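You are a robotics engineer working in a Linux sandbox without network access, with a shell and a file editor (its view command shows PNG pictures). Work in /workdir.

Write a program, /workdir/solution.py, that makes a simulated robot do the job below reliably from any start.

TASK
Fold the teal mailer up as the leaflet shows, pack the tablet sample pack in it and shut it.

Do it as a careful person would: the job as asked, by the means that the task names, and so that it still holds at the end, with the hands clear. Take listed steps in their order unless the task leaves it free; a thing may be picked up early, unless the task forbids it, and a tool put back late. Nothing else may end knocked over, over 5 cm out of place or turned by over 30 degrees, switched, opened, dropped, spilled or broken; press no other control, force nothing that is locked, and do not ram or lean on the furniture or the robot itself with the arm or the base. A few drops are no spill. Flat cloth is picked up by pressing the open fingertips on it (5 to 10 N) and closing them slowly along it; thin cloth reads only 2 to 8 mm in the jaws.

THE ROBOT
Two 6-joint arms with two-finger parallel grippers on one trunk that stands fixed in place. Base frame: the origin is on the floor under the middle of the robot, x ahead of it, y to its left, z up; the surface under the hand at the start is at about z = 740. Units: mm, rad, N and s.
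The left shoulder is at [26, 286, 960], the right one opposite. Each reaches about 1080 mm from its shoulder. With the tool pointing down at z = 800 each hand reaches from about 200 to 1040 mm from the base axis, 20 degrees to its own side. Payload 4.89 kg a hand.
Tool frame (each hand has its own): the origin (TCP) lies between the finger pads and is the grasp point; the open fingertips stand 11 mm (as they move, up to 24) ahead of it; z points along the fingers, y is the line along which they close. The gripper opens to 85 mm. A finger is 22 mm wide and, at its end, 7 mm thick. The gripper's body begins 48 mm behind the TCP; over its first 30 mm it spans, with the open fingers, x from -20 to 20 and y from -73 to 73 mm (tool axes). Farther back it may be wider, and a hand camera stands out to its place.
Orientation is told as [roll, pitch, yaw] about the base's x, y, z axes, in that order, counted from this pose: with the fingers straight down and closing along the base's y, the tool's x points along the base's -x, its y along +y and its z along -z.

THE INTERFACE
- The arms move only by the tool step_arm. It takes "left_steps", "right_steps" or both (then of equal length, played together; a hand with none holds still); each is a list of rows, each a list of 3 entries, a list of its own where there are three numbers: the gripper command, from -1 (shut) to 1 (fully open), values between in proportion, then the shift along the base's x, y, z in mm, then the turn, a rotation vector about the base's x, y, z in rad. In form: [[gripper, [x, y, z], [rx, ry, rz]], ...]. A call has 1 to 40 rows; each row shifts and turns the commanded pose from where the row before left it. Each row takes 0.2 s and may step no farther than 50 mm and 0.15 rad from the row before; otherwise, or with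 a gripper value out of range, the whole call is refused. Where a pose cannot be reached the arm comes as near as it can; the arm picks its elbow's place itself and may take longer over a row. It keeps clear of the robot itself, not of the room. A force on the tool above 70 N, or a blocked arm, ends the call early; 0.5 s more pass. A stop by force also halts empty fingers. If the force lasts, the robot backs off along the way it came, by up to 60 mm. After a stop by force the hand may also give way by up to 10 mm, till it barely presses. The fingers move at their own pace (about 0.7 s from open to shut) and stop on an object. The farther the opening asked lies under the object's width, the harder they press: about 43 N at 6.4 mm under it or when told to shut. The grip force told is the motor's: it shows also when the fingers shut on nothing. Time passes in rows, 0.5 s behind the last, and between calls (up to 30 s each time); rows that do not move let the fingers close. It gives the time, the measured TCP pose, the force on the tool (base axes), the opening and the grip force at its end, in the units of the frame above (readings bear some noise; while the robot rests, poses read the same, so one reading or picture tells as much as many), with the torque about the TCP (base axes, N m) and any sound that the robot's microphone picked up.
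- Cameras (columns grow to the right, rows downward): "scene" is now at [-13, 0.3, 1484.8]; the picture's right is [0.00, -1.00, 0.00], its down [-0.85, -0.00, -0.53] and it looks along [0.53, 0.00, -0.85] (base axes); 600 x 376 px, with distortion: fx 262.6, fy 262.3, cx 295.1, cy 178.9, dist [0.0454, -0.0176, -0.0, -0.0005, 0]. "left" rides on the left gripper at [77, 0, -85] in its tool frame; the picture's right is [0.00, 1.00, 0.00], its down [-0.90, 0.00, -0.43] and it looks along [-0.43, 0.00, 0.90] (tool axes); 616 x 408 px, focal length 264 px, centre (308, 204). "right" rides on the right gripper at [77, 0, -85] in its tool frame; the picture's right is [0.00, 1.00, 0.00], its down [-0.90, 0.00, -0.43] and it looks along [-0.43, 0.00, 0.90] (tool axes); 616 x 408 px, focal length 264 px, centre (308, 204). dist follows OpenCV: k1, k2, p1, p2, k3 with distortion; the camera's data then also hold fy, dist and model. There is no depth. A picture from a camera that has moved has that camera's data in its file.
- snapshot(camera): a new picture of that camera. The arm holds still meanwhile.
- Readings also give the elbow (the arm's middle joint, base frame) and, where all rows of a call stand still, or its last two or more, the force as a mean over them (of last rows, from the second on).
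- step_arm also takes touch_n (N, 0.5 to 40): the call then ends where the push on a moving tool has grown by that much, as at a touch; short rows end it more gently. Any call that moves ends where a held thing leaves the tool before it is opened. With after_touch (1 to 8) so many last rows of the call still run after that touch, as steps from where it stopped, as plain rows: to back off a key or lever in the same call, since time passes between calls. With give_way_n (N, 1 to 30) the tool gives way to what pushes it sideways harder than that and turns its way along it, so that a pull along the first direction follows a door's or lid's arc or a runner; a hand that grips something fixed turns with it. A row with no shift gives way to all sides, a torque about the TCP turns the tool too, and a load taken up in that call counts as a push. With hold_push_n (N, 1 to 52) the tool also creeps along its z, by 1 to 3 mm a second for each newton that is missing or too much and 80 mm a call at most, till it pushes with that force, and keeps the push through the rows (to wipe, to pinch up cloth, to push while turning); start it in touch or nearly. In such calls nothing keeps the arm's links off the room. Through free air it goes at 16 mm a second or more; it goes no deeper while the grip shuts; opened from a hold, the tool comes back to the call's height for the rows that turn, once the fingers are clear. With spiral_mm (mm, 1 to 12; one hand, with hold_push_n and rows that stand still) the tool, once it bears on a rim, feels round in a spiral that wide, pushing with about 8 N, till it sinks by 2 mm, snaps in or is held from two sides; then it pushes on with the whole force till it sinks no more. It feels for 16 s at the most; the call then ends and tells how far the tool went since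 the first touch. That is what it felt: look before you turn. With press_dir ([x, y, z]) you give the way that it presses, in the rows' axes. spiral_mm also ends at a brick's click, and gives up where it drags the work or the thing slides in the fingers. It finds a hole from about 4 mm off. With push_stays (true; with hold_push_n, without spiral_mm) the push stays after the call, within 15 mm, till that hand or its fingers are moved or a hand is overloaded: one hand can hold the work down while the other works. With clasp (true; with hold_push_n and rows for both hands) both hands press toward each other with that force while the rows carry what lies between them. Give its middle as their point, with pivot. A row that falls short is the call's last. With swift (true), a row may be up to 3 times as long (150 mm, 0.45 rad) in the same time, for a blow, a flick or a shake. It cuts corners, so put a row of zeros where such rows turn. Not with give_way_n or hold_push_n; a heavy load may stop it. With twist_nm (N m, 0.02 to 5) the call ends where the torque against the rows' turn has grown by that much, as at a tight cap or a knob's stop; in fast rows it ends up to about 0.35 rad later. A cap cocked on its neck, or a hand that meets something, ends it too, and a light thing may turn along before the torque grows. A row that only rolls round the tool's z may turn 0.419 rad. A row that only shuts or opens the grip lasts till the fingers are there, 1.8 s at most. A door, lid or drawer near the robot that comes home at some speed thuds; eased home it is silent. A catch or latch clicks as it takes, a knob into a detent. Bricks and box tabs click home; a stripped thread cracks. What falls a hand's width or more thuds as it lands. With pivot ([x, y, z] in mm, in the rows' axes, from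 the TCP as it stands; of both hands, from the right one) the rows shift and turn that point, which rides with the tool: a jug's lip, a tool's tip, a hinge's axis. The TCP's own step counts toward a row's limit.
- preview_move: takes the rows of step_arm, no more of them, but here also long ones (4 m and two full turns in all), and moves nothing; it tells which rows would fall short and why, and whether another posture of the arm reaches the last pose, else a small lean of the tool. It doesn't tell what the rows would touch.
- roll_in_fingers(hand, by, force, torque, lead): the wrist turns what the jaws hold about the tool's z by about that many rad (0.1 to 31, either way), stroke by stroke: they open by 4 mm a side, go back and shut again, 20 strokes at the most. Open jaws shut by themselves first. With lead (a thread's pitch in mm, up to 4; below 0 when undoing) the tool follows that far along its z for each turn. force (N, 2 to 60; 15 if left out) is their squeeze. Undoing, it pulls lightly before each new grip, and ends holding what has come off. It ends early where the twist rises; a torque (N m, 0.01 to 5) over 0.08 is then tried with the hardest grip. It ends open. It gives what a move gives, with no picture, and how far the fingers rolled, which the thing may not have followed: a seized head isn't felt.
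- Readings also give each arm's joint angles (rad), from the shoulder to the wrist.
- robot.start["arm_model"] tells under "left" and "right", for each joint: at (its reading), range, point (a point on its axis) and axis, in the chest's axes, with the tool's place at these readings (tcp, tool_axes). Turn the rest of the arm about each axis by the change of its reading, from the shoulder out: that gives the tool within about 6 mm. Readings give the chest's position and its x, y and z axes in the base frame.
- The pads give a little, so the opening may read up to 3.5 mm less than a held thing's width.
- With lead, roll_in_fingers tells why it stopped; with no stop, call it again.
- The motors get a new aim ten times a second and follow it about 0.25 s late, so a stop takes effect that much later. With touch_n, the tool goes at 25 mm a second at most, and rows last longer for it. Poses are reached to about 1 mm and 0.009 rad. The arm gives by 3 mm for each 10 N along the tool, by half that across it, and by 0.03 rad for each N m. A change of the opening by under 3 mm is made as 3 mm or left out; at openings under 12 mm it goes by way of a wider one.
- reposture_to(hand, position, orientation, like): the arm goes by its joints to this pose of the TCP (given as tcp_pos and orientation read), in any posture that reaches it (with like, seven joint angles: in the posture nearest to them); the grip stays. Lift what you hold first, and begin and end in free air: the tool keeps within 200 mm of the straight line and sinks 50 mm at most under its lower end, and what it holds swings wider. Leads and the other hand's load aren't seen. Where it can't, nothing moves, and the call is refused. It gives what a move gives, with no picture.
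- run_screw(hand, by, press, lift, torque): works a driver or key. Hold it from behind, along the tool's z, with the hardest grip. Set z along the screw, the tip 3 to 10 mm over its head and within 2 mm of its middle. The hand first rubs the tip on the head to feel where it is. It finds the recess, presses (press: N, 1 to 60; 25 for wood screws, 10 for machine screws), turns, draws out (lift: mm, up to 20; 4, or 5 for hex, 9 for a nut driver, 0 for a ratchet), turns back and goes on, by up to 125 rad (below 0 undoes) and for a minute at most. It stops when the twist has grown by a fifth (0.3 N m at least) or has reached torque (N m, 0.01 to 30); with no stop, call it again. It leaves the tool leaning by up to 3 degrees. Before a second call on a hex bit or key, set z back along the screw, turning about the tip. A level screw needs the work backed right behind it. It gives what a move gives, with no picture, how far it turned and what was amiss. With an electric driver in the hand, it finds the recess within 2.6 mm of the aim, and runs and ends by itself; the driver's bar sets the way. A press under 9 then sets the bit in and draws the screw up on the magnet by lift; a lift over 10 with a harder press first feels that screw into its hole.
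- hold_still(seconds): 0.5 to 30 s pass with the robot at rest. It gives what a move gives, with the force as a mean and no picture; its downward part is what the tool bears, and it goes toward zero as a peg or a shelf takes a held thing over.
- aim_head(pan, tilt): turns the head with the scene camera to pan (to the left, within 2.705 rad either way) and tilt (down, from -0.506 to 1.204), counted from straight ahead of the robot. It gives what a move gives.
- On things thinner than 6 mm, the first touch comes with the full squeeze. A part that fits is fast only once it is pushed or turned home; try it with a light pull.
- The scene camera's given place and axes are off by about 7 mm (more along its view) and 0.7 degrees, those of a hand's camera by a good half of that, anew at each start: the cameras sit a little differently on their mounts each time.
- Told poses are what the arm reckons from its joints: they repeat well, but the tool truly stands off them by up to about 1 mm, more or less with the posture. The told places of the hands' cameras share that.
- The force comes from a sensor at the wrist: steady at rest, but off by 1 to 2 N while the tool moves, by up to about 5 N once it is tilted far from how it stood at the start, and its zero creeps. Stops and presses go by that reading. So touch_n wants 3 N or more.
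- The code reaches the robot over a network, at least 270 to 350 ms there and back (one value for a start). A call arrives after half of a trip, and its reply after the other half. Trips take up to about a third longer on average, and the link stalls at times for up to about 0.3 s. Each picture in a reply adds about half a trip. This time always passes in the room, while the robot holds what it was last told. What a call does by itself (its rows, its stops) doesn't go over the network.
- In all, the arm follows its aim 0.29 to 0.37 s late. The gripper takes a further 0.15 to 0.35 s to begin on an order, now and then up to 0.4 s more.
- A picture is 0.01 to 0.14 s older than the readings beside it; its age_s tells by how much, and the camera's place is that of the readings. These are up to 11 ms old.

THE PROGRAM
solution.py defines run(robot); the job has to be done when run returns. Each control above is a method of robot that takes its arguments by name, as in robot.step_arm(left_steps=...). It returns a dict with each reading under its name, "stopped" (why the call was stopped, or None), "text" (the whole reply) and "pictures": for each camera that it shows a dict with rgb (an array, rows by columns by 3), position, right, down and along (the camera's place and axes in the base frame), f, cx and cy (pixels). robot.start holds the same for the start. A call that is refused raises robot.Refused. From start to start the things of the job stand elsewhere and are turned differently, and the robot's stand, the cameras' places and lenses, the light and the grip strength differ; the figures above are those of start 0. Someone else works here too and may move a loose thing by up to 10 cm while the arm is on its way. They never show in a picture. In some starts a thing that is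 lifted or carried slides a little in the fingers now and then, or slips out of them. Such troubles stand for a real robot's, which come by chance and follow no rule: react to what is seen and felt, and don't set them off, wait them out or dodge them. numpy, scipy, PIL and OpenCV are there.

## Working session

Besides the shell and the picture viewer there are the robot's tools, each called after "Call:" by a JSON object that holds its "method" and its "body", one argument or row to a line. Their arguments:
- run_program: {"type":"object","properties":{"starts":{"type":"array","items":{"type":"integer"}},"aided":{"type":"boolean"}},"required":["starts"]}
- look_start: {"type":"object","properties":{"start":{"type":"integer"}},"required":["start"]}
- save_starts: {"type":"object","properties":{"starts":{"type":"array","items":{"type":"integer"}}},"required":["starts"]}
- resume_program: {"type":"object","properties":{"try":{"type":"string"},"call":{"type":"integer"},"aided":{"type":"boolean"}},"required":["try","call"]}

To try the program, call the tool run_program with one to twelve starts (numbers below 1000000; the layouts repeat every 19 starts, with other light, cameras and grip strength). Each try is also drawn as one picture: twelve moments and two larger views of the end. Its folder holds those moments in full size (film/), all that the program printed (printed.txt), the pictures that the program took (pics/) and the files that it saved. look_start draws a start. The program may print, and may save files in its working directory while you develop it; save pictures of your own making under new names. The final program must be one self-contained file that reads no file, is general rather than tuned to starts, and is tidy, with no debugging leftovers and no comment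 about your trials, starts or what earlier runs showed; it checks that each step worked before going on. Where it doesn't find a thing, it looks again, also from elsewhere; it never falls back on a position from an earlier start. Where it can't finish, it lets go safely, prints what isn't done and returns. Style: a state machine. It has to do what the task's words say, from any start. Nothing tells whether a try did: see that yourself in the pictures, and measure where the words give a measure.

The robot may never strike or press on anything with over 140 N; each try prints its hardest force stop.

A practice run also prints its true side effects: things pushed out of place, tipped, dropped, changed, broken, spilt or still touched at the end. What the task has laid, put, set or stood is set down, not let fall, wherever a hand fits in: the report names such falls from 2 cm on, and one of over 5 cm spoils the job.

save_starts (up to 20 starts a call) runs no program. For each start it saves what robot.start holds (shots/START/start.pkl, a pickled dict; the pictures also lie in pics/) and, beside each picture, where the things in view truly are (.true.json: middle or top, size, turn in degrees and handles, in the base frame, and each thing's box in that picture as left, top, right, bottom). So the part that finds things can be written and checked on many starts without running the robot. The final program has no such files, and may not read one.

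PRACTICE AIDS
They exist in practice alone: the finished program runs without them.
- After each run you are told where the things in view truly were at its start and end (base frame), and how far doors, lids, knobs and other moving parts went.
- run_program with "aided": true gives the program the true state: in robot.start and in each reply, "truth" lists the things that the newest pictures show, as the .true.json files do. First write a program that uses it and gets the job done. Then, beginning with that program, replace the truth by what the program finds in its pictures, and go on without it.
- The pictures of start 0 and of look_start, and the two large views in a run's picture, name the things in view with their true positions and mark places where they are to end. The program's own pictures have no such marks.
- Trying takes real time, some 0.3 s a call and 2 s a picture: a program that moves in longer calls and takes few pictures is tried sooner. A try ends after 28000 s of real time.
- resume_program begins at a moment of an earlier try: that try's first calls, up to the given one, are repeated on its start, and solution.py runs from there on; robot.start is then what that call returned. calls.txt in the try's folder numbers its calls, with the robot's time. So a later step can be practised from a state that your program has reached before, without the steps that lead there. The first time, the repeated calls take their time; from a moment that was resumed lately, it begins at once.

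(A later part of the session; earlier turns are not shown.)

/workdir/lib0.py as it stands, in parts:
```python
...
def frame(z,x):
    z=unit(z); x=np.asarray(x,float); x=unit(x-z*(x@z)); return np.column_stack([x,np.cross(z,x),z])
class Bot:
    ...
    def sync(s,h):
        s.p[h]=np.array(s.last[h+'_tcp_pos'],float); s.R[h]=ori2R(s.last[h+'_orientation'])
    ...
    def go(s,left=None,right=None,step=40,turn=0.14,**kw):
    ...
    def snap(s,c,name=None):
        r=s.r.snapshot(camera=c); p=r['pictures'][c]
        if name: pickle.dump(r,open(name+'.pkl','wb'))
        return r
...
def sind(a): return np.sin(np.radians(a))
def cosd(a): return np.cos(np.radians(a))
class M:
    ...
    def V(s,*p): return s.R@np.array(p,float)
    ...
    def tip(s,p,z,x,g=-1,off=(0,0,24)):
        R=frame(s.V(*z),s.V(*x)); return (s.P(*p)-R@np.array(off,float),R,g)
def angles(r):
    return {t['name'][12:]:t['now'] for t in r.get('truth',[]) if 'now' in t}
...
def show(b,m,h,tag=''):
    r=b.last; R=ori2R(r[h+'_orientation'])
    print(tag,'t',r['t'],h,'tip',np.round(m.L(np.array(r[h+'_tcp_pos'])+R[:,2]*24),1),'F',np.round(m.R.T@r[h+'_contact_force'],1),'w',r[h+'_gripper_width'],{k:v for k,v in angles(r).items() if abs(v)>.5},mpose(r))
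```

```bash
cd /workdir; cat lib0.py > solution.py; cat >> solution.py <<'E'
def run(robot):
    b=Bot(robot); m=M([461.8,-131],-57.9)
    zl=(sind(35),0,-cosd(35)); xl=(-1,0,0)
    t=8
    zr=(0,sind(t),-cosd(t)); xr=(1,0,0)
    sg=np.sign(frame(zr,xr)[1,1])
    off=(0,-sg*15,23.5); g=30/42.5-1
    T=lambda v,z:m.tip((50,v,z),zr,xr,g,off)
    b.go(left=[m.tip((-50,10,150),zl,xl),m.tip((-50,10,13),zl,xl)],right=[T(-118,150),T(-118,8)])
    b.go(left=[(None,)]*4,hold_push_n=30,push_stays=True,press_dir=[0,0,-1]); show(b,m,'left','hold')
    def arc(a,push,z0=1.2): return T(-56.5-(55-push)*cosd(a),z0+55*sind(a))
    b.go(right=[T(-118,1.2),arc(0,4)],step=3); show(b,m,'right','edge')
    for a in (3,6,9,12,16,22,30,45):
        b.go(right=[arc(a,4)],step=2); show(b,m,'right','up %d'%a)
    b.go(right=[T(-115,40),T(-122,8)],step=8); show(b,m,'right','release')
    b.last=b.snap('right')
    for a in (70,90,110,130,150,170):
        if a<=90: w=T(-56.5-55*cosd(a)-1.5,30)
        else: w=T(-56.5-40*cosd(a)-1.5*sind(a),1.5+40*sind(a)-1.5*cosd(a))
        b.go(right=([T(-110,20)] if a==70 else [T(-58,40)] if a>90 else [])+[w,(None,),(None,),(None,)],step=8); show(b,m,'right','push %d'%a)
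        b.go(right=([T(-58,45)] if a>90 else [])+[T(-112,30)],step=15); show(b,m,'right','release')
    b.last=robot.hold_still(seconds=4); show(b,m,'left','wait')
E
```

```text
(no output)
```

Call:
{"method": "run_program", "body": {
  "starts": [0],
  "aided": true
}}

```text
start 0: the program ran to its end; ended at 63 s after 26 calls; force stops 0; side effects: post is still touched; picture: runs/006_start0/film.png
truly, at the start (base frame, mm): teal mailer middle [462.0, -131.0, 741.0], turned -58.0 degrees; tablet sample pack middle [451.0, 106.0, 754.0], turned -131.0 degrees; teal mailer inside top [465.0, -129.0, 743.0], turned -58.0 degrees; teal mailer left lid wing middle [549.0, 45.0, 741.0], turned to 0.0 degrees (shut 90.0, open 0.0); teal mailer tuck flap middle [669.0, 0.0, 741.0], turned to -0.0 degrees (shut 90.0, open 0.0); teal mailer right inner wall middle [559.0, -285.0, 741.0], turned to 0.0 degrees (shut 90.0, open 0.0); teal mailer right wall top middle [543.0, -260.0, 741.0], turned to 0.0 degrees (shut 90.0, open 0.0); teal mailer lid middle [602.0, -42.0, 741.0], turned to -0.0 degrees (shut 90.0, open 0.0); yellow plug middle [470.0, -544.0, 747.0], turned 0.0 degrees; teal mailer right front ear middle [453.0, -272.0, 741.0], turned to -0.0 degrees (shut 90.0, open 0.0); teal mailer right outer wall middle [526.0, -234.0, 741.0], turned to -0.0 degrees (shut 90.0, open 0.0); teal mailer left back ear middle [470.0, 10.0, 741.0], turned to 0.0 degrees (shut 90.0, open 0.0); teal mailer right back ear middle [593.0, -184.0, 741.0], turned to 0.0 degrees (shut 90.0, open 0.0); green plug middle [390.0, -544.0, 747.0], turned 0.0 degrees; red plug middle [430.0, -588.0, 747.0], turned 0.0 degrees; teal mailer back wall middle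 [533.0, -86.0, 741.0], turned to -0.0 degrees (shut 90.0, open 0.0)
truly, at the end (base frame, mm): teal mailer middle [462.0, -132.0, 741.0], turned -58.0 degrees; tablet sample pack middle [451.0, 106.0, 754.0], turned -131.0 degrees; teal mailer inside top [466.0, -129.0, 743.0], turned -58.0 degrees; teal mailer left outer wall middle [398.0, -29.0, 742.0], turned to 0.1 degrees (shut 90.0, open 0.0); teal mailer front wall middle [391.0, -176.0, 742.0], turned to 0.0 degrees (shut 90.0, open 0.0); teal mailer right front ear middle [453.0, -273.0, 742.0], turned to -0.0 degrees (shut 90.0, open 0.0); teal mailer left wall top middle [381.0, -3.0, 742.0], turned to -0.0 degrees (shut 90.0, open 0.0); teal mailer left back ear middle [471.0, 10.0, 742.0], turned to 0.0 degrees (shut 90.0, open 0.0); teal mailer back wall middle [533.0, -87.0, 741.0], turned to 0.0 degrees (shut 90.0, open 0.0); teal mailer left front ear middle [331.0, -79.0, 742.0], turned to 0.0 degrees (shut 90.0, open 0.0); teal mailer left inner wall middle [365.0, 22.0, 742.0], turned to -0.0 degrees (shut 90.0, open 0.0); teal mailer right outer wall middle [527.0, -234.0, 741.0], turned to 0.0 degrees (shut 90.0, open 0.0); teal mailer right wall top middle [543.0, -260.0, 742.0], turned to -0.0 degrees (shut 90.0, open 0.0); teal mailer left lid wing middle [550.0, 44.0, 741.0], turned to 0.0 degrees (shut 90.0, open 0.0); teal mailer lid middle [603.0, -43.0, 742.0], turned to -0.0 degrees (shut 90.0, open 0.0); teal mailer right inner wall middle [559.0, -286.0, 742.0], turned to -0.0 degrees (shut 90.0, open 0.0)
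truly, parts that move: teal mailer left lid wing turns from 90 (shut) to 0 (open) degrees: 0 at the start, 0 to 0 on the way, 0 at the end; teal mailer tuck flap turns from 90 (shut) to 0 (open) degrees: -0 at the start, -0 to -0 on the way, -0 at the end; teal mailer right inner wall turns from 90 (shut) to 0 (open) degrees: 0 at the start, 0 to 0 on the way, -0 at the end; teal mailer right wall top turns from 90 (shut) to 0 (open) degrees: 0 at the start, 0 to 0 on the way, -0 at the end; teal mailer lid turns from 90 (shut) to 0 (open) degrees: -0 at the start, -0 to -0 on the way, -0 at the end; teal mailer right front ear turns from 90 (shut) to 0 (open) degrees: -0 at the start, -0 to -0 on the way, -0 at the end; teal mailer right outer wall turns from 90 (shut) to 0 (open) degrees: -0 at the start, -0 to -0 on the way, 0 at the end; teal mailer left back ear turns from 90 (shut) to 0 (open) degrees: 0 at the start, 0 to 0 on the way, 0 at the end
-131.0, 741.0], -58.0, 0)
edge t 9.0 right tip [ 49.7 -93.    4.8] F [ 1.2 -2.2  2.6] w 30.0 {} ([462.0, -131.0, 741.0], -58.0, 0)
up 3 t 10.3 right tip [ 49.4 -92.7   6.1] F [ 0.4 -0.1  0.7] w 29.6 {} ([462.0, -131.0, 741.0], -58.0, 0)
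up 6 t 11.7 right tip [ 49.2 -92.4   8.9] F [ 0.2 -0.6  0.3] w 29.6 {} ([462.0, -131.0, 741.0], -58.0, 0)
up 9 t 13.1 right tip [ 49.4 -92.4  12. ] F [ 0.5 -0.5  0. ] w 29.6 {} ([462.0, -131.0, 741.0], -58.0, 0)
up 12 t 14.5 right tip [ 49.7 -91.9  14.5] F [ 0.3 -0.2  0.4] w 29.6 {} ([462.0, -131.0, 741.0], -58.0, 0)
up 16 t 15.8 right tip [ 49.5 -91.5  19. ] F [0.3 0.3 0.6] w 29.6 {} ([462.0, -131.0, 741.0], -58.0, 0)
up 22 t 17.4 right tip [ 49.9 -89.4  24.5] F [0.3 0.1 0.5] w 29.6 {} ([462.0, -131.0, 741.0], -58.0, 0)
up 30 t 19.2 right tip [ 49.7 -85.8  30.9] F [ 0.4 -1.1  0.3] w 29.6 {} ([462.0, -131.0, 741.0], -58.0, 0)
up 45 t 21.5 right tip [ 50.  -77.6  42.2] F [ 0.7 -0.6  0.6] w 29.6 {} ([462.0, -131.0, 741.0], -58.0, 0)
release t 24.1 right tip [  50.2 -106.7   10.3] F [ 0.7 -0.3  1.1] w 29.6 {} ([462.0, -132.0, 741.0], -58.0, 0)
push 70 t 27.7 right tip [ 49.9 -62.5  32.4] F [ 0.6 -0.1  0.3] w 29.6 {} ([462.0, -132.0, 741.0], -58.0, 0)
release t 29.3 right tip [ 50.3 -96.8  32.3] F [ 0.1 -0.3  0.3] w 29.6 {} ([462.0, -132.0, 741.0], -58.0, 0)
push 90 t 32.2 right tip [ 50.  -43.2  32.4] F [ 0.7 -0.1  0.6] w 29.6 {} ([462.0, -132.0, 741.0], -58.0, 0)
release t 34.0 right tip [ 50.5 -97.2  32. ] F [ 0.1 -0.1  0.1] w 29.6 {} ([462.0, -132.0, 741.0], -58.0, 0)
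push 110 t 37.4 right tip [ 49.5 -29.8  41.7] F [ 0.  -0.7  0.4] w 29.6 {} ([462.0, -132.0, 741.0], -58.0, 0)
release t 39.3 right tip [ 49.6 -97.2  31.7] F [ 0.2 -0.4  0.1] w 29.6 {} ([462.0, -132.0, 741.0], -58.0, 0)
push 130 t 43.1 right tip [ 50.  -17.7  34.8] F [ 0.5 -1.   0.5] w 29.6 {} ([462.0, -132.0, 741.0], -58.0, 0)
release t 45.3 right tip [ 49.7 -97.4  31.4] F [ 0.7 -0.6  0.5] w 29.6 {} ([462.0, -132.0, 741.0], -58.0, 0)
push 150 t 49.2 right tip [49.5 -8.2 24.4] F [ 0.4 -0.6  0.4] w 29.6 {} ([462.0, -132.0, 741.0], -58.0, 0)
release t 51.6 right tip [ 50.  -97.2  31.6] F [ 0.5 -0.1  0.1] w 29.6 {} ([462.0, -132.0, 741.0], -58.0, 0)
push 170 t 55.9 right tip [49.5 -3.1 11. ] F [ 0.2 -0.2  0.8] w 29.6 {} ([462.0, -132.0, 741.0], -58.0, 0)
release t 58.5 right tip [ 49.7 -97.5  30.8] F [ 0.5 -0.5  0.6] w 29.6 {} ([462.0, -132.0, 741.0], -58.0, 0)
wait t 63.3 left tip [-49.7   9.8   9.5] F [-3.2 -1.1 30.2] w 0.0 {} ([462.0, -132.0, 741.0], -58.0, 0)
```

```bash
cat /workdir/runs/006*/printed.txt
```

```text
hold t 6.6 left tip [-50.1   9.7   9.5] F [-4.1 -1.4 28.3] w 0.0 {} ([462.0, -131.0, 741.0], -58.0, 0)
edge t 9.0 right tip [ 49.7 -93.    4.8] F [ 1.2 -2.2  2.6] w 30.0 {} ([462.0, -131.0, 741.0], -58.0, 0)
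up 3 t 10.3 right tip [ 49.4 -92.7   6.1] F [ 0.4 -0.1  0.7] w 29.6 {} ([462.0, -131.0, 741.0], -58.0, 0)
up 6 t 11.7 right tip [ 49.2 -92.4   8.9] F [ 0.2 -0.6  0.3] w 29.6 {} ([462.0, -131.0, 741.0], -58.0, 0)
up 9 t 13.1 right tip [ 49.4 -92.4  12. ] F [ 0.5 -0.5  0. ] w 29.6 {} ([462.0, -131.0, 741.0], -58.0, 0)
up 12 t 14.5 right tip [ 49.7 -91.9  14.5] F [ 0.3 -0.2  0.4] w 29.6 {} ([462.0, -131.0, 741.0], -58.0, 0)
up 16 t 15.8 right tip [ 49.5 -91.5  19. ] F [0.3 0.3 0.6] w 29.6 {} ([462.0, -131.0, 741.0], -58.0, 0)
up 22 t 17.4 right tip [ 49.9 -89.4  24.5] F [0.3 0.1 0.5] w 29.6 {} ([462.0, -131.0, 741.0], -58.0, 0)
up 30 t 19.2 right tip [ 49.7 -85.8  30.9] F [ 0.4 -1.1  0.3] w 29.6 {} ([462.0, -131.0, 741.0], -58.0, 0)
up 45 t 21.5 right tip [ 50.  -77.6  42.2] F [ 0.7 -0.6  0.6] w 29.6 {} ([462.0, -131.0, 741.0], -58.0, 0)
release t 24.1 right tip [  50.2 -106.7   10.3] F [ 0.7 -0.3  1.1] w 29.6 {} ([462.0, -132.0, 741.0], -58.0, 0)
push 70 t 27.7 right tip [ 49.9 -62.5  32.4] F [ 0.6 -0.1  0.3] w 29.6 {} ([462.0, -132.0, 741.0], -58.0, 0)
release t 29.3 right tip [ 50.3 -96.8  32.3] F [ 0.1 -0.3  0.3] w 29.6 {} ([462.0, -132.0, 741.0], -58.0, 0)
push 90 t 32.2 right tip [ 50.  -43.2  32.4] F [ 0.7 -0.1  0.6] w 29.6 {} ([462.0, -132.0, 741.0], -58.0, 0)
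release t 34.0 right tip [ 50.5 -97.2  32. ] F [ 0.1 -0.1  0.1] w 29.6 {} ([462.0, -132.0, 741.0], -58.0, 0)
push 110 t 37.4 right tip [ 49.5 -29.8  41.7] F [ 0.  -0.7  0.4] w 29.6 {} ([462.0, -132.0, 741.0], -58.0, 0)
release t 39.3 right tip [ 49.6 -97.2  31.7] F [ 0.2 -0.4  0.1] w 29.6 {} ([462.0, -132.0, 741.0], -58.0, 0)
push 130 t 43.1 right tip [ 50.  -17.7  34.8] F [ 0.5 -1.   0.5] w 29.6 {} ([462.0, -132.0, 741.0], -58.0, 0)
release t 45.3 right tip [ 49.7 -97.4  31.4] F [ 0.7 -0.6  0.5] w 29.6 {} ([462.0, -132.0, 741.0], -58.0, 0)
push 150 t 49.2 right tip [49.5 -8.2 24.4] F [ 0.4 -0.6  0.4] w 29.6 {} ([462.0, -132.0, 741.0], -58.0, 0)
release t 51.6 right tip [ 50.  -97.2  31.6] F [ 0.5 -0.1  0.1] w 29.6 {} ([462.0, -132.0, 741.0], -58.0, 0)
push 170 t 55.9 right tip [49.5 -3.1 11. ] F [ 0.2 -0.2  0.8] w 29.6 {} ([462.0, -132.0, 741.0], -58.0, 0)
release t 58.5 right tip [ 49.7 -97.5  30.8] F [ 0.5 -0.5  0.6] w 29.6 {} ([462.0, -132.0, 741.0], -58.0, 0)
wait t 63.3 left tip [-49.7   9.8   9.5] F [-3.2 -1.1 30.2] w 0.0 {} ([462.0, -132.0, 741.0], -58.0, 0)
```

```bash
cd /workdir; cat lib0.py > solution.py; cat >> solution.py <<'E'
def run(robot):
    b=Bot(robot); m=M([462,-131.3],-57.9)
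    t=5
    zr=(0,sind(t),-cosd(t)); xr=(1,0,0)
    sg=np.sign(frame(zr,xr)[1,1])
    off=(0,-sg*15,23.2); g=30/42.5-1
    T=lambda v,z:m.tip((50,v,z),zr,xr,g,off)
    def arc(a,push,z0=0): return T(-56.5-(55-push)*cosd(a),z0+55*sind(a))
    for push in (4,6):
        b.go(right=[T(-117,8),T(-116,-0.6),(None,),(None,),(None,),arc(0,push,-.6)],step=3); show(b,m,'right','edge')
        for a in (5,10,15,22,30,45):
            b.go(right=[arc(a,push)],step=2); show(b,m,'right','up %d'%a)
            if angles(b.last)['front wall']<a/2-2: break
        else: break
    else: return
    b.go(right=[T(-115,40),T(-122,8)],step=15); show(b,m,'right','release')
    for a in (90,120,150,170):
        if a<=90: w=T(-56.5-55*cosd(a)-1.5,30)
        else: w=T(-56.5-40*cosd(a)-1.5*sind(a),1.5+40*sind(a)-1.5*cosd(a))
        b.go(right=([T(-110,15)] if a==90 else [T(-58,40)] if a>90 else [])+[w,(None,),(None,),(None,)],step=15); show(b,m,'right','push %d'%a)
        b.go(right=([T(-58,45)] if a>90 else [])+[T(-112,25)],step=25); show(b,m,'right','release')
    b.last=robot.hold_still(seconds=3); show(b,m,'left','wait')
E
```

```text
(no output)
```

Call:
{"method": "resume_program", "body": {
  "try": "006_start0",
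  "call": 2,
  "aided": true
}}

```text
start 0: the program ran to its end; ended at 23 s after 8 calls; force stops 0; side effects: post is still touched; picture: runs/007_start0/film.png
truly, at the start (base frame, mm): teal mailer middle [462.0, -131.0, 741.0], turned -58.0 degrees; tablet sample pack middle [451.0, 106.0, 754.0], turned -131.0 degrees; teal mailer inside top [465.0, -129.0, 743.0], turned -58.0 degrees; teal mailer left lid wing middle [549.0, 45.0, 741.0], turned to 0.0 degrees (shut 90.0, open 0.0); teal mailer tuck flap middle [669.0, 0.0, 741.0], turned to -0.0 degrees (shut 90.0, open 0.0); teal mailer right inner wall middle [559.0, -285.0, 741.0], turned to 0.0 degrees (shut 90.0, open 0.0); teal mailer right wall top middle [543.0, -260.0, 741.0], turned to 0.0 degrees (shut 90.0, open 0.0); teal mailer lid middle [602.0, -42.0, 741.0], turned to -0.0 degrees (shut 90.0, open 0.0); yellow plug middle [470.0, -544.0, 747.0], turned 0.0 degrees; teal mailer right front ear middle [453.0, -272.0, 741.0], turned to -0.0 degrees (shut 90.0, open 0.0); teal mailer right outer wall middle [526.0, -234.0, 741.0], turned to -0.0 degrees (shut 90.0, open 0.0); teal mailer left back ear middle [470.0, 10.0, 741.0], turned to 0.0 degrees (shut 90.0, open 0.0); teal mailer right back ear middle [593.0, -184.0, 741.0], turned to 0.0 degrees (shut 90.0, open 0.0); green plug middle [390.0, -544.0, 747.0], turned 0.0 degrees; red plug middle [430.0, -588.0, 747.0], turned 0.0 degrees; teal mailer back wall middle [533.0, -86.0, 741.0], turned to -0.0 degrees (shut 90.0, open 0.0)
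truly, at the end (base frame, mm): teal mailer middle [464.0, -130.0, 741.0], turned -57.0 degrees; tablet sample pack middle [451.0, 106.0, 754.0], turned -131.0 degrees; teal mailer inside top [468.0, -128.0, 743.0], turned -57.0 degrees; teal mailer front wall middle [394.0, -177.0, 741.0], turned to 0.0 degrees (shut 90.0, open 0.0); teal mailer left outer wall middle [398.0, -29.0, 741.0], turned to 0.0 degrees (shut 90.0, open 0.0); teal mailer right front ear middle [459.0, -272.0, 742.0], turned to -0.0 degrees (shut 90.0, open 0.0); teal mailer left wall top middle [381.0, -4.0, 742.0], turned to -0.0 degrees (shut 90.0, open 0.0); teal mailer left back ear middle [470.0, 11.0, 742.0], turned to 0.0 degrees (shut 90.0, open 0.0); teal mailer back wall middle [534.0, -84.0, 741.0], turned to 0.0 degrees (shut 90.0, open 0.0); teal mailer left front ear middle [332.0, -80.0, 741.0], turned to 0.0 degrees (shut 90.0, open 0.0); teal mailer left inner wall middle [364.0, 22.0, 742.0], turned to -0.0 degrees (shut 90.0, open 0.0); teal mailer right outer wall middle [531.0, -231.0, 742.0], turned to 0.2 degrees (shut 90.0, open 0.0); teal mailer right wall top middle [548.0, -257.0, 742.0], turned to -0.0 degrees (shut 90.0, open 0.0); teal mailer left lid wing middle [548.0, 47.0, 742.0], turned to 0.0 degrees (shut 90.0, open 0.0); teal mailer right inner wall middle [565.0, -282.0, 742.0], turned to -0.0 degrees (shut 90.0, open 0.0); teal mailer lid middle [603.0, -38.0, 742.0], turned to -0.0 degrees (shut 90.0, open 0.0)
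truly, parts that move: teal mailer left lid wing turns from 90 (shut) to 0 (open) degrees: 0 at the start, 0 to 0 on the way, 0 at the end; teal mailer tuck flap turns from 90 (shut) to 0 (open) degrees: -0 at the start, -0 to -0 on the way, -0 at the end; teal mailer right inner wall turns from 90 (shut) to 0 (open) degrees: 0 at the start, 0 to 0 on the way, -0 at the end; teal mailer right wall top turns from 90 (shut) to 0 (open) degrees: 0 at the start, 0 to 0 on the way, -0 at the end; teal mailer lid turns from 90 (shut) to 0 (open) degrees: -0 at the start, -0 to -0 on the way, -0 at the end; teal mailer right front ear turns from 90 (shut) to 0 (open) degrees: -0 at the start, -0 to -0 on the way, -0 at the end; teal mailer right outer wall turns from 90 (shut) to 0 (open) degrees: -0 at the start, -0 to 0.2 on the way, 0.2 at the end; teal mailer left back ear turns from 90 (shut) to 0 (open) degrees: 0 at the start, 0 to 0 on the way, 0 at the end
edge t 9.8 right tip [ 50.6 -95.3   1. ] F [  1.7 -10.8   6. ] w 30.8 {} ([462.0, -131.0, 741.0], -58.0, 0)
up 5 t 11.3 right tip [ 51.3 -94.8   4.1] F [ 4.1 -8.3 -0.2] w 30.8 {'front wall': 3.2} ([463.0, -131.0, 741.0], -57.0, 0)
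up 10 t 12.9 right tip [ 51.7 -93.4   8.4] F [ 3.1 -8.  -1.6] w 30.8 {'front wall': 8.1} ([463.0, -131.0, 741.0], -57.0, 0)
up 15 t 14.4 right tip [ 50.8 -89.3  14.9] F [ 0.1 -0.6  0.2] w 29.6 {} ([463.0, -131.0, 741.0], -57.0, 0)
edge t 18.4 right tip [ 50.9 -93.8   0.7] F [  2.8 -12.4   5.9] w 30.8 {} ([463.0, -131.0, 741.0], -57.0, 0)
up 5 t 20.0 right tip [ 51.6 -92.4   3.9] F [ 2.8 -9.3 -0.2] w 30.8 {'front wall': 3.4} ([464.0, -130.0, 741.0], -57.0, 0)
up 10 t 21.6 right tip [ 52.  -91.7   8.9] F [ 4.1 -8.  -1. ] w 30.8 {'front wall': 8.5} ([464.0, -130.0, 741.0], -57.0, 0)
up 15 t 23.1 right tip [ 51.  -87.4  15.3] F [ 0.  -0.5  0.1] w 29.6 {} ([464.0, -130.0, 741.0], -57.0, 0)
```

```bash
head -c 700 /workdir/runs/007*/printed.txt
```

```text
edge t 9.8 right tip [ 50.6 -95.3   1. ] F [  1.7 -10.8   6. ] w 30.8 {} ([462.0, -131.0, 741.0], -58.0, 0)
up 5 t 11.3 right tip [ 51.3 -94.8   4.1] F [ 4.1 -8.3 -0.2] w 30.8 {'front wall': 3.2} ([463.0, -131.0, 741.0], -57.0, 0)
up 10 t 12.9 right tip [ 51.7 -93.4   8.4] F [ 3.1 -8.  -1.6] w 30.8 {'front wall': 8.1} ([463.0, -131.0, 741.0], -57.0, 0)
up 15 t 14.4 right tip [ 50.8 -89.3  14.9] F [ 0.1 -0.6  0.2] w 29.6 {} ([463.0, -131.0, 741.0], -57.0, 0)
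edge t 18.4 right tip [ 50.9 -93.8   0.7] F [  2.8 -12.4   5.9] w 30.8 {} ([463.0, -131.0, 741.0], -57.0, 0)
up 5 t 20.0 right tip [ 51.6 -92.4   3.9] F [ 2.8 -9.3 -0.2] w 30.8 {'front wall': 3.4} ([464.0, -130.0, 741.0], -57.0, 0)
up 10 
```

```bash
cd /workdir; cat lib0.py > solution.py; cat >> solution.py <<'E'
def run(robot):
    b=Bot(robot); m=M([462,-131.3],-57.9)
    zl=(sind(35),0,-cosd(35)); xl=(-1,0,0)
    t=3
    zr=(0,sind(t),-cosd(t)); xr=(1,0,0)
    sg=np.sign(frame(zr,xr)[1,1])
    off=(0,-sg*12,23.5); g=24/42.5-1
    T=lambda v,z,u=26:m.tip((u,v,z),zr,xr,g,off)
    b.go(left=[m.tip((-50,10,20),zl,xl),m.tip((20,10,20),zl,xl),m.tip((20,10,11),zl,xl)],right=[T(-118,10)])
    b.go(left=[(None,)]*4,hold_push_n=40,push_stays=True,press_dir=[0,0,-1]); show(b,m,'left','hold')
    def arc(a,push,z0=0): return T(-56.5-(55-push)*cosd(a),z0+55*sind(a))
    for push in (8,11):
        b.go(right=[T(-117,8),T(-116,-0.6),(None,),(None,),(None,),arc(0,push,-.6)],step=3); show(b,m,'right','edge')
        for a in (7,12,17,22,30,45):
            b.go(right=[arc(a,push)],step=2.5); show(b,m,'right','up %d'%a)
            if angles(b.last)['front wall']<a/2-2: break
        else: break
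    else: return
    b.go(right=[T(-115,40),T(-122,8)],step=15); show(b,m,'right','release')
    b.sync('left')
    b.go(left=[m.tip((20,10,20),zl,xl),m.tip((-50,0,20),zl,xl),m.tip((-50,0,11),zl,xl)])
    b.go(left=[(None,)]*4,hold_push_n=40,push_stays=True,press_dir=[0,0,-1]); show(b,m,'left','hold')
    for a in (90,120,150,170):
        if a<=90: w=T(-56.5-55*cosd(a)-1.5,30,40)
        else: w=T(-56.5-40*cosd(a)-1.5*sind(a),1.5+40*sind(a)-1.5*cosd(a),40)
        b.go(right=([T(-115,8,40),T(-100,15,40)] if a==90 else [T(-58,40,40)] if a>90 else [])+[w,(None,),(None,),(None,)],step=15); show(b,m,'right','push %d'%a)
        b.go(right=([T(-58,45,40)] if a>90 else [])+[T(-112,25,40)],step=25); show(b,m,'right','release')
    b.last=robot.hold_still(seconds=3); show(b,m,'left','wait')
E
```

```text
(no output)
```

Call:
{"method": "resume_program", "body": {
  "try": "006_start0",
  "call": 1,
  "aided": true
}}

```text
start 0: the program ran to its end; ended at 50 s after 21 calls; force stops 1, the hardest at 70 N; side effects: post is still touched; picture: runs/008_start0/film.png
truly, at the start (base frame, mm): teal mailer middle [462.0, -131.0, 741.0], turned -58.0 degrees; tablet sample pack middle [451.0, 106.0, 754.0], turned -131.0 degrees; teal mailer inside top [465.0, -129.0, 743.0], turned -58.0 degrees; teal mailer left lid wing middle [549.0, 45.0, 741.0], turned to 0.0 degrees (shut 90.0, open 0.0); teal mailer tuck flap middle [669.0, 0.0, 741.0], turned to -0.0 degrees (shut 90.0, open 0.0); teal mailer right inner wall middle [559.0, -285.0, 741.0], turned to 0.0 degrees (shut 90.0, open 0.0); teal mailer right wall top middle [543.0, -260.0, 741.0], turned to 0.0 degrees (shut 90.0, open 0.0); teal mailer lid middle [602.0, -42.0, 741.0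], turned to -0.0 degrees (shut 90.0, open 0.0); yellow plug middle [470.0, -544.0, 747.0], turned 0.0 degrees; teal mailer right front ear middle [453.0, -272.0, 741.0], turned to -0.0 degrees (shut 90.0, open 0.0); teal mailer right outer wall middle [526.0, -234.0, 741.0], turned to -0.0 degrees (shut 90.0, open 0.0); teal mailer left back ear middle [470.0, 10.0, 741.0], turned to 0.0 degrees (shut 90.0, open 0.0); teal mailer right back ear middle [593.0, -184.0, 741.0], turned to 0.0 degrees (shut 90.0, open 0.0); green plug middle [390.0, -544.0, 747.0], turned 0.0 degrees; red plug middle [430.0, -588.0, 747.0], turned 0.0 degrees; teal mailer back wall middle [533.0, -86.0, 741.0], turned to -0.0 degrees (shut 90.0, open 0.0)
truly, at the end (base frame, mm): teal mailer middle [449.0, -107.0, 741.0], turned -51.0 degrees; tablet sample pack middle [447.0, 113.0, 754.0], turned -138.0 degrees; teal mailer inside top [452.0, -104.0, 743.0], turned -51.0 degrees; teal mailer front wall middle [385.0, -159.0, 750.0], turned to 18.0 degrees (shut 90.0, open 0.0); teal mailer right front ear middle [458.0, -247.0, 750.0], turned to -0.0 degrees (shut 90.0, open 0.0); teal mailer back wall middle [514.0, -54.0, 742.0], turned to 0.1 degrees (shut 90.0, open 0.0); teal mailer left outer wall middle [373.0, -13.0, 742.0], turned to 0.7 degrees (shut 90.0, open 0.0); teal mailer left back ear middle [441.0, 34.0, 742.0], turned to 1.2 degrees (shut 90.0, open 0.0); teal mailer left front ear middle [313.0, -69.0, 750.0], turned to 0.1 degrees (shut 90.0, open 0.0); teal mailer left wall top middle [353.0, 11.0, 742.0], turned to -0.2 degrees (shut 90.0, open 0.0); teal mailer right outer wall middle [525.0, -201.0, 742.0], turned to 0.6 degrees (shut 90.0, open 0.0); teal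 mailer left inner wall middle [334.0, 35.0, 742.0], turned to -0.2 degrees (shut 90.0, open 0.0); teal mailer right wall top middle [544.0, -225.0, 742.0], turned to -0.2 degrees (shut 90.0, open 0.0); teal mailer lid middle [578.0, -2.0, 742.0], turned to -0.1 degrees (shut 90.0, open 0.0); teal mailer right back ear middle [585.0, -144.0, 742.0], turned to 0.5 degrees (shut 90.0, open 0.0); teal mailer right inner wall middle [563.0, -249.0, 742.0], turned to -0.1 degrees (shut 90.0, open 0.0)
truly, parts that move: teal mailer left lid wing turns from 90 (shut) to 0 (open) degrees: 0 at the start, 0 to 0 on the way, 0 at the end; teal mailer tuck flap turns from 90 (shut) to 0 (open) degrees: -0 at the start, -0 to -0 on the way, -0 at the end; teal mailer right inner wall turns from 90 (shut) to 0 (open) degrees: 0 at the start, -0.1 to 0 on the way, -0.1 at the end; teal mailer right wall top turns from 90 (shut) to 0 (open) degrees: 0 at the start, -0.2 to 0 on the way, -0.2 at the end; teal mailer lid turns from 90 (shut) to 0 (open) degrees: -0 at the start, -0.2 to -0 on the way, -0.1 at the end; teal mailer right front ear turns from 90 (shut) to 0 (open) degrees: -0 at the start, -0 to -0 on the way, -0 at the end; teal mailer right outer wall turns from 90 (shut) to 0 (open) degrees: -0 at the start, -0 to 0.6 on the way, 0.6 at the end; teal mailer left back ear turns from 90 (shut) to 0 (open) degrees: 0 at the start, 0 to 1.3 on the way, 1.2 at the end

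up 30 t 20.5 right tip [ 26.4 -89.7  27.1] F [  3.4 -15.1   3.1] w 25.0 {'front wall': 29.2} ([464.0, -131.0, 741.0], -58.0, 0)
up 45 t 22.7 right tip [ 26.5 -80.1  39.7] F [  2.2 -11.9   6. ] w 24.6 {'front wall': 45.7} ([464.0, -131.0, 741.0], -58.0, 0)
release t 24.7 right tip [  26.  -108.1    9.3] F [ 0.9 -0.9  2.7] w 23.0 {'front wall': 10.9} ([464.0, -131.0, 741.0], -58.0, 0)
hold t 28.2 left tip [-43.8  -1.    9.5] F [12.8 -1.1 39.3] w 0.0 {'front wall': 10.1, 'left outer wall': 0.9, 'left back ear': 1.3} ([445.0, -112.0, 741.0], -55.0, 0)
stopped stopped in row 6 (left hand): the force on the tool passed its limit at 70 N (the readings are from after the stop); the commanded pose is now the measured one
push 90 t 30.1 right tip [ 40.5 -92.8  13. ] F [0.5 0.3 0.6] w 22.6 {'front wall': 18.1, 'left outer wall': 0.7, 'left back ear': 1.2, 'right outer wall': 0.6} ([449.0, -107.0, 741.0], -51.0, 0)
release t 31.3 right tip [ 40.  -99.7  25.2] F [ 0.8 -0.5  0.1] w 22.6 {'front wall': 18.0, 'left outer wall': 0.7, 'left back ear': 1.2, 'right outer wall': 0.6} ([449.0, -107.0, 741.0], -51.0, 0)
push 120 t 34.1 right tip [ 39.1 -26.4  36.8] F [ 0.1 -0.6  0.6] w 22.6 {'right outer wall': 0.6, 'left outer wall': 0.7, 'front wall': 18.0, 'left back ear': 1.2} ([449.0, -107.0, 741.0], -51.0, 0)
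release t 35.8 right tip [ 39.9 -99.9  25.4] F [ 0.1 -0.3  1. ] w 22.6 {'front wall': 18.0, 'left outer wall': 0.7, 'left back ear': 1.2, 'right outer wall': 0.6} ([449.0, -107.0, 741.0], -51.0, 0)
push 150 t 38.8 right tip [ 39.5 -10.6  23.3] F [ 0.2 -0.6  1. ] w 22.6 {'right outer wall': 0.6, 'left outer wall': 0.7, 'front wall': 18.0, 'left back ear': 1.2} ([449.0, -107.0, 741.0], -51.0, 0)
release t 40.8 right tip [  39.6 -100.5   25.4] F [ 0.2 -0.2  0.4] w 22.6 {'front wall': 18.0, 'left outer wall': 0.7, 'left back ear': 1.2, 'right outer wall': 0.6} ([449.0, -107.0, 741.0], -51.0, 0)
push 170 t 43.9 right tip [39.5 -5.3 10.9] F [ 0.3 -0.7  0.6] w 22.6 {'right outer wall': 0.6, 'left outer wall': 0.7, 'front wall': 18.0, 'left back ear': 1.2} ([449.0, -107.0, 741.0], -51.0, 0)
release t 46.1 right tip [  39.6 -100.1   25.7] F [0.5 0.2 0.4] w 22.6 {'front wall': 18.0, 'left outer wall': 0.7, 'left back ear': 1.2, 'right outer wall': 0.6} ([449.0, -107.0, 741.0], -51.0, 0)
wait t 49.9 left tip [-45.9   0.9   9.9] F [-0.6  0.1  2.5] w 0.0 {'front wall': 18.0, 'left outer wall': 0.7, 'left back ear': 1.2, 'right outer wall': 0.6} ([449.0, -107.0, 741.0], -51.0, 0)
```

```bash
head -c 1200 /workdir/runs/008*/printed.txt
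```

```text
hold t 8.4 left tip [20.  10.   9.5] F [-7.5 -2.2 37.6] w 0.0 {} ([462.0, -131.0, 741.0], -58.0, 0)
edge t 12.4 right tip [ 26.9 -98.    0.4] F [  3.3 -19.4   7.7] w 26.1 {} ([463.0, -131.0, 741.0], -58.0, 0)
stopped stopped in row 3 (right hand): the held thing left the tool; the commanded pose is now the measured one
up 7 t 14.4 right tip [ 26.6 -97.8   4.7] F [ 0.6 -4.4 -0.2] w 23.8 {'front wall': 4.4} ([463.0, -131.0, 741.0], -58.0, 0)
up 12 t 16.2 right tip [ 26.9 -95.9   9.6] F [  5.4 -18.    0.7] w 25.4 {'front wall': 9.6} ([464.0, -131.0, 741.0], -58.0, 0)
up 17 t 17.5 right tip [ 26.6 -94.9  14.3] F [  5.5 -16.4   0.6] w 25.0 {'front wall': 14.6} ([464.0, -131.0, 741.0], -58.0, 0)
up 22 t 18.9 right tip [ 26.6 -93.   19.6] F [  5.  -15.9   0.3] w 25.0 {'front wall': 20.4} ([464.0, -131.0, 741.0], -58.0, 0)
up 30 t 20.5 right tip [ 26.4 -89.7  27.1] F [  3.4 -15.1   3.1] w 25.0 {'front wall': 29.2} ([464.0, -131.0, 741.0], -58.0, 0)
up 45 t 22.7 right tip [ 26.5 -80.1  39.7] F [  2.2 -11.9   6. ] w 24.6 {'front wall': 45.7} ([464.0, -131.0, 741.0], -58.0, 0)
release t 24.7 right tip [  26.  -108.1    9.3] F [ 0.9 -0.9  2.7] w 23.0 {'front wall': 10.9} ([464.0, -131.0, 741.0
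```

```bash
cd /workdir; cat runs/008_start0/calls.txt | head -12; cat lib0.py > solution.py; cat >> solution.py <<'E'
def run(robot):
    b=Bot(robot); m=M([464,-131],-57.9)
    zl=(sind(35),0,-cosd(35)); xl=(-1,0,0)
    zr=(0,0,-1); xr=(0,-1,0)
    T=lambda v,z,u=40:m.tip((u,v-11,z),zr,xr,-1,(0,0,23.6))
    b.go(right=[(b.p['right']+m.V(0,-20,15),),(b.p['right']+m.V(0,-30,50),)],step=15); show(b,m,'right','release')
    b.go(left=[(b.p['left']+[0,0,35],)],right=[T(-125,70)]); show(b,m,'left','up'); b.sync('left')
    b.go(left=[m.tip((-45,0,25),zl,xl),m.tip((-45,0,10),zl,xl),(None,),m.tip((-45,0,1),zl,xl)],right=[T(-125,12)],step=20); show(b,m,'left','hold')
    for a in (90,120,150,170):
        if a<=90: w=T(-56.5-55*cosd(a)-1.5,30)
        else: w=T(-56.5-40*cosd(a)-1.5*sind(a),1.5+40*sind(a)-1.5*cosd(a))
        b.go(right=([T(-100,12)] if a==90 else [T(-58,40)])+[w,(None,),(None,),(None,)],step=15); show(b,m,'right','push %d'%a)
        b.go(right=([T(-58,48)] if a>90 else [])+[T(-105,25)],step=25); show(b,m,'right','release')
        if b.last['stopped']: return
    b.last=robot.hold_still(seconds=3); show(b,m,'left','wait')
E
```

```text
1 4.9 s step_arm
2 6.6 s step_arm
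3 8.4 s step_arm
4 12.4 s step_arm
5 14.4 s step_arm
6 16.2 s step_arm
7 17.5 s step_arm
8 18.9 s step_arm
9 20.5 s step_arm
10 22.7 s step_arm
11 24.7 s step_arm
12 26.4 s step_arm
```

Call:
{"method": "resume_program", "body": {
  "try": "008_start0",
  "call": 10,
  "aided": true
}}

```text
start 0: the program ran to its end; ended at 55 s after 12 calls; force stops 0; side effects: post is still touched; picture: runs/009_start0/film.png
truly, at the start (base frame, mm): teal mailer middle [462.0, -131.0, 741.0], turned -58.0 degrees; tablet sample pack middle [451.0, 106.0, 754.0], turned -131.0 degrees; teal mailer inside top [465.0, -129.0, 743.0], turned -58.0 degrees; teal mailer left lid wing middle [549.0, 45.0, 741.0], turned to 0.0 degrees (shut 90.0, open 0.0); teal mailer tuck flap middle [669.0, 0.0, 741.0], turned to -0.0 degrees (shut 90.0, open 0.0); teal mailer right inner wall middle [559.0, -285.0, 741.0], turned to 0.0 degrees (shut 90.0, open 0.0); teal mailer right wall top middle [543.0, -260.0, 741.0], turned to 0.0 degrees (shut 90.0, open 0.0); teal mailer lid middle [602.0, -42.0, 741.0], turned to -0.0 degrees (shut 90.0, open 0.0); yellow plug middle [470.0, -544.0, 747.0], turned 0.0 degrees; teal mailer right front ear middle [453.0, -272.0, 741.0], turned to -0.0 degrees (shut 90.0, open 0.0); teal mailer right outer wall middle [526.0, -234.0, 741.0], turned to -0.0 degrees (shut 90.0, open 0.0); teal mailer left back ear middle [470.0, 10.0, 741.0], turned to 0.0 degrees (shut 90.0, open 0.0); teal mailer right back ear middle [593.0, -184.0, 741.0], turned to 0.0 degrees (shut 90.0, open 0.0); green plug middle [390.0, -544.0, 747.0], turned 0.0 degrees; red plug middle [430.0, -588.0, 747.0], turned 0.0 degrees; teal mailer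 back wall middle [533.0, -86.0, 741.0], turned to -0.0 degrees (shut 90.0, open 0.0)
truly, at the end (base frame, mm): teal mailer middle [482.0, -111.0, 741.0], turned -44.0 degrees; tablet sample pack middle [451.0, 106.0, 754.0], turned -131.0 degrees; teal mailer inside top [485.0, -108.0, 743.0], turned -44.0 degrees; teal mailer left outer wall middle [395.0, -28.0, 742.0], turned to 0.4 degrees (shut 90.0, open 0.0); teal mailer front wall middle [426.0, -170.0, 752.0], turned to 22.8 degrees (shut 90.0, open 0.0); teal mailer left front ear middle [343.0, -90.0, 752.0], turned to 0.2 degrees (shut 90.0, open 0.0); teal mailer left wall top middle [372.0, -6.0, 742.0], turned to -0.0 degrees (shut 90.0, open 0.0); teal mailer left back ear middle [456.0, 28.0, 742.0], turned to 0.2 degrees (shut 90.0, open 0.0); teal mailer back wall middle [540.0, -50.0, 742.0], turned to 0.0 degrees (shut 90.0, open 0.0); teal mailer left inner wall middle [350.0, 15.0, 742.0], turned to -0.0 degrees (shut 90.0, open 0.0); teal mailer right outer wall middle [570.0, -195.0, 742.0], turned to 0.2 degrees (shut 90.0, open 0.0); teal mailer left lid wing middle [524.0, 81.0, 742.0], turned to 0.0 degrees (shut 90.0, open 0.0); teal mailer lid middle [597.0, 9.0, 742.0], turned to -0.0 degrees (shut 90.0, open 0.0); teal mailer right back ear middle [622.0, -130.0, 742.0], turned to 0.0 degrees (shut 90.0, open 0.0); teal mailer right wall top middle [592.0, -216.0, 742.0], turned to -0.0 degrees (shut 90.0, open 0.0); teal mailer right inner wall middle [614.0, -237.0, 742.0], turned to -0.0 degrees (shut 90.0, open 0.0)
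truly, parts that move: teal mailer left lid wing turns from 90 (shut) to 0 (open) degrees: 0 at the start, 0 to 0 on the way, 0 at the end; teal mailer tuck flap turns from 90 (shut) to 0 (open) degrees: -0 at the start, -0 to -0 on the way, -0 at the end; teal mailer right inner wall turns from 90 (shut) to 0 (open) degrees: 0 at the start, 0 to 0 on the way, -0 at the end; teal mailer right wall top turns from 90 (shut) to 0 (open) degrees: 0 at the start, 0 to 0 on the way, -0 at the end; teal mailer lid turns from 90 (shut) to 0 (open) degrees: -0 at the start, -0 to -0 on the way, -0 at the end; teal mailer right front ear turns from 90 (shut) to 0 (open) degrees: -0 at the start, -0 to -0 on the way, 0 at the end; teal mailer right outer wall turns from 90 (shut) to 0 (open) degrees: -0 at the start, -0 to 0.3 on the way, 0.2 at the end; teal mailer left back ear turns from 90 (shut) to 0 (open) degrees: 0 at the start, 0 to 0.2 on the way, 0.2 at the end
release t 25.6 right tip [  25.4 -107.7   88.8] F [ 0.2 -0.6  0.1] w 22.6 {'front wall': 18.5} ([464.0, -131.0, 741.0], -58.0, 0)
up t 29.9 left tip [19.2  8.1 24.7] F [-1.3  0.4 -1.1] w 0.0 {'front wall': 18.5} ([464.0, -131.0, 741.0], -58.0, 0)
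hold t 32.2 left tip [-45.3   0.6   9.5] F [-3.4 -0.6 19.7] w 0.0 {'front wall': 18.5} ([464.0, -131.0, 741.0], -58.0, 0)
push 90 t 35.0 right tip [ 39.9 -68.3  30.3] F [  2.5 -12.    6.5] w 0.0 {'front wall': 50.6} ([483.0, -110.0, 741.0], -44.0, 0)
release t 36.4 right tip [  40.2 -111.8   23.3] F [ 0.8 -0.   0.6] w 0.0 {'front wall': 22.9} ([482.0, -110.0, 741.0], -44.0, 0)
push 120 t 39.1 right tip [ 39.9 -44.9  35.7] F [ 0.2 -0.5  0.6] w 0.0 {'front wall': 22.9} ([482.0, -111.0, 741.0], -44.0, 0)
release t 40.9 right tip [  39.7 -112.5   24.1] F [ 0.1 -0.3  0.6] w 0.0 {'front wall': 22.9} ([482.0, -111.0, 741.0], -44.0, 0)
push 150 t 43.9 right tip [ 39.9 -29.5  21.6] F [ 0.4 -0.9  0.4] w 0.0 {'front wall': 22.9} ([482.0, -111.0, 741.0], -44.0, 0)
release t 45.8 right tip [  40.  -112.3   24.4] F [ 0.8 -0.3  0.3] w 0.0 {'front wall': 22.9} ([482.0, -111.0, 741.0], -44.0, 0)
push 170 t 49.0 right tip [ 40.3 -24.1   9. ] F [ 0.5 -0.7  0.4] w 0.0 {'front wall': 22.8} ([482.0, -111.0, 741.0], -44.0, 0)
release t 51.2 right tip [  39.7 -112.1   24. ] F [ 0.4 -0.3  0.2] w 0.0 {'front wall': 22.8} ([482.0, -111.0, 741.0], -44.0, 0)
wait t 54.9 left tip [-45.6   2.9   9.3] F [-4.4  5.4 19.3] w 0.0 {'front wall': 22.8} ([482.0, -111.0, 741.0], -44.0, 0)
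```

```bash
head -c 700 /workdir/runs/009*/printed.txt
```

```text
release t 25.6 right tip [  25.4 -107.7   88.8] F [ 0.2 -0.6  0.1] w 22.6 {'front wall': 18.5} ([464.0, -131.0, 741.0], -58.0, 0)
up t 29.9 left tip [19.2  8.1 24.7] F [-1.3  0.4 -1.1] w 0.0 {'front wall': 18.5} ([464.0, -131.0, 741.0], -58.0, 0)
hold t 32.2 left tip [-45.3   0.6   9.5] F [-3.4 -0.6 19.7] w 0.0 {'front wall': 18.5} ([464.0, -131.0, 741.0], -58.0, 0)
push 90 t 35.0 right tip [ 39.9 -68.3  30.3] F [  2.5 -12.    6.5] w 0.0 {'front wall': 50.6} ([483.0, -110.0, 741.0], -44.0, 0)
release t 36.4 right tip [  40.2 -111.8   23.3] F [ 0.8 -0.   0.6] w 0.0 {'front wall': 22.9} ([482.0, -110.0, 741.0], -44.0, 0)
push 120 t 39.1 right tip [ 39.9 -44.9  35.7] F [ 0.2 -0.5  0.6] w 0.0 {'
```

```bash
cd /workdir; cat lib0.py > solution.py; cat >> solution.py <<'E'
def run(robot):
    b=Bot(robot); m=M([464,-131],-57.9)
    zr=np.array((0,sind(45),-cosd(45))); xr=np.array((0,cosd(45),sind(45)))
    def A(a,u=30,r=43):
        d=np.array([0,-cosd(a),sind(a)]); n=np.array([0,sind(a),cosd(a)])
        h=np.array([u,-56.5,1.4])-1.4*n
        if a<45: return m.tip(h+55*d+(55-r)*zr,zr,xr,-1,(11,0,23.6))
        return m.tip(h+r*d,zr,xr,-1,(11 if a<=135 else -11,0,23.6))
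    b.go(left=[(b.p['left']-[0,0,4],)],right=[(b.p['right']+m.V(0,-20,40),),m.tip((30,-125,20),zr,xr,-1,(11,0,23.6)),m.tip((30,-110,17),zr,xr,-1,(11,0,23.6))]); show(b,m,'left')
    a0=25
    for a in (90,120,140,165):
        w=[A(x) for x in list(range(a0,a,10))+[a]]
        b.go(right=w+[(None,)]*2,step=15); show(b,m,'right','push %d'%a)
        if b.last['stopped']: return
        a0=max(35,a-70)
        b.go(right=[A(x) for x in range(a-20,a0-1,-20)]+[A(a0)],step=30); show(b,m,'right','release')
    b.last=robot.hold_still(seconds=3); show(b,m,'left','wait')
E
```

```text
(no output)
```

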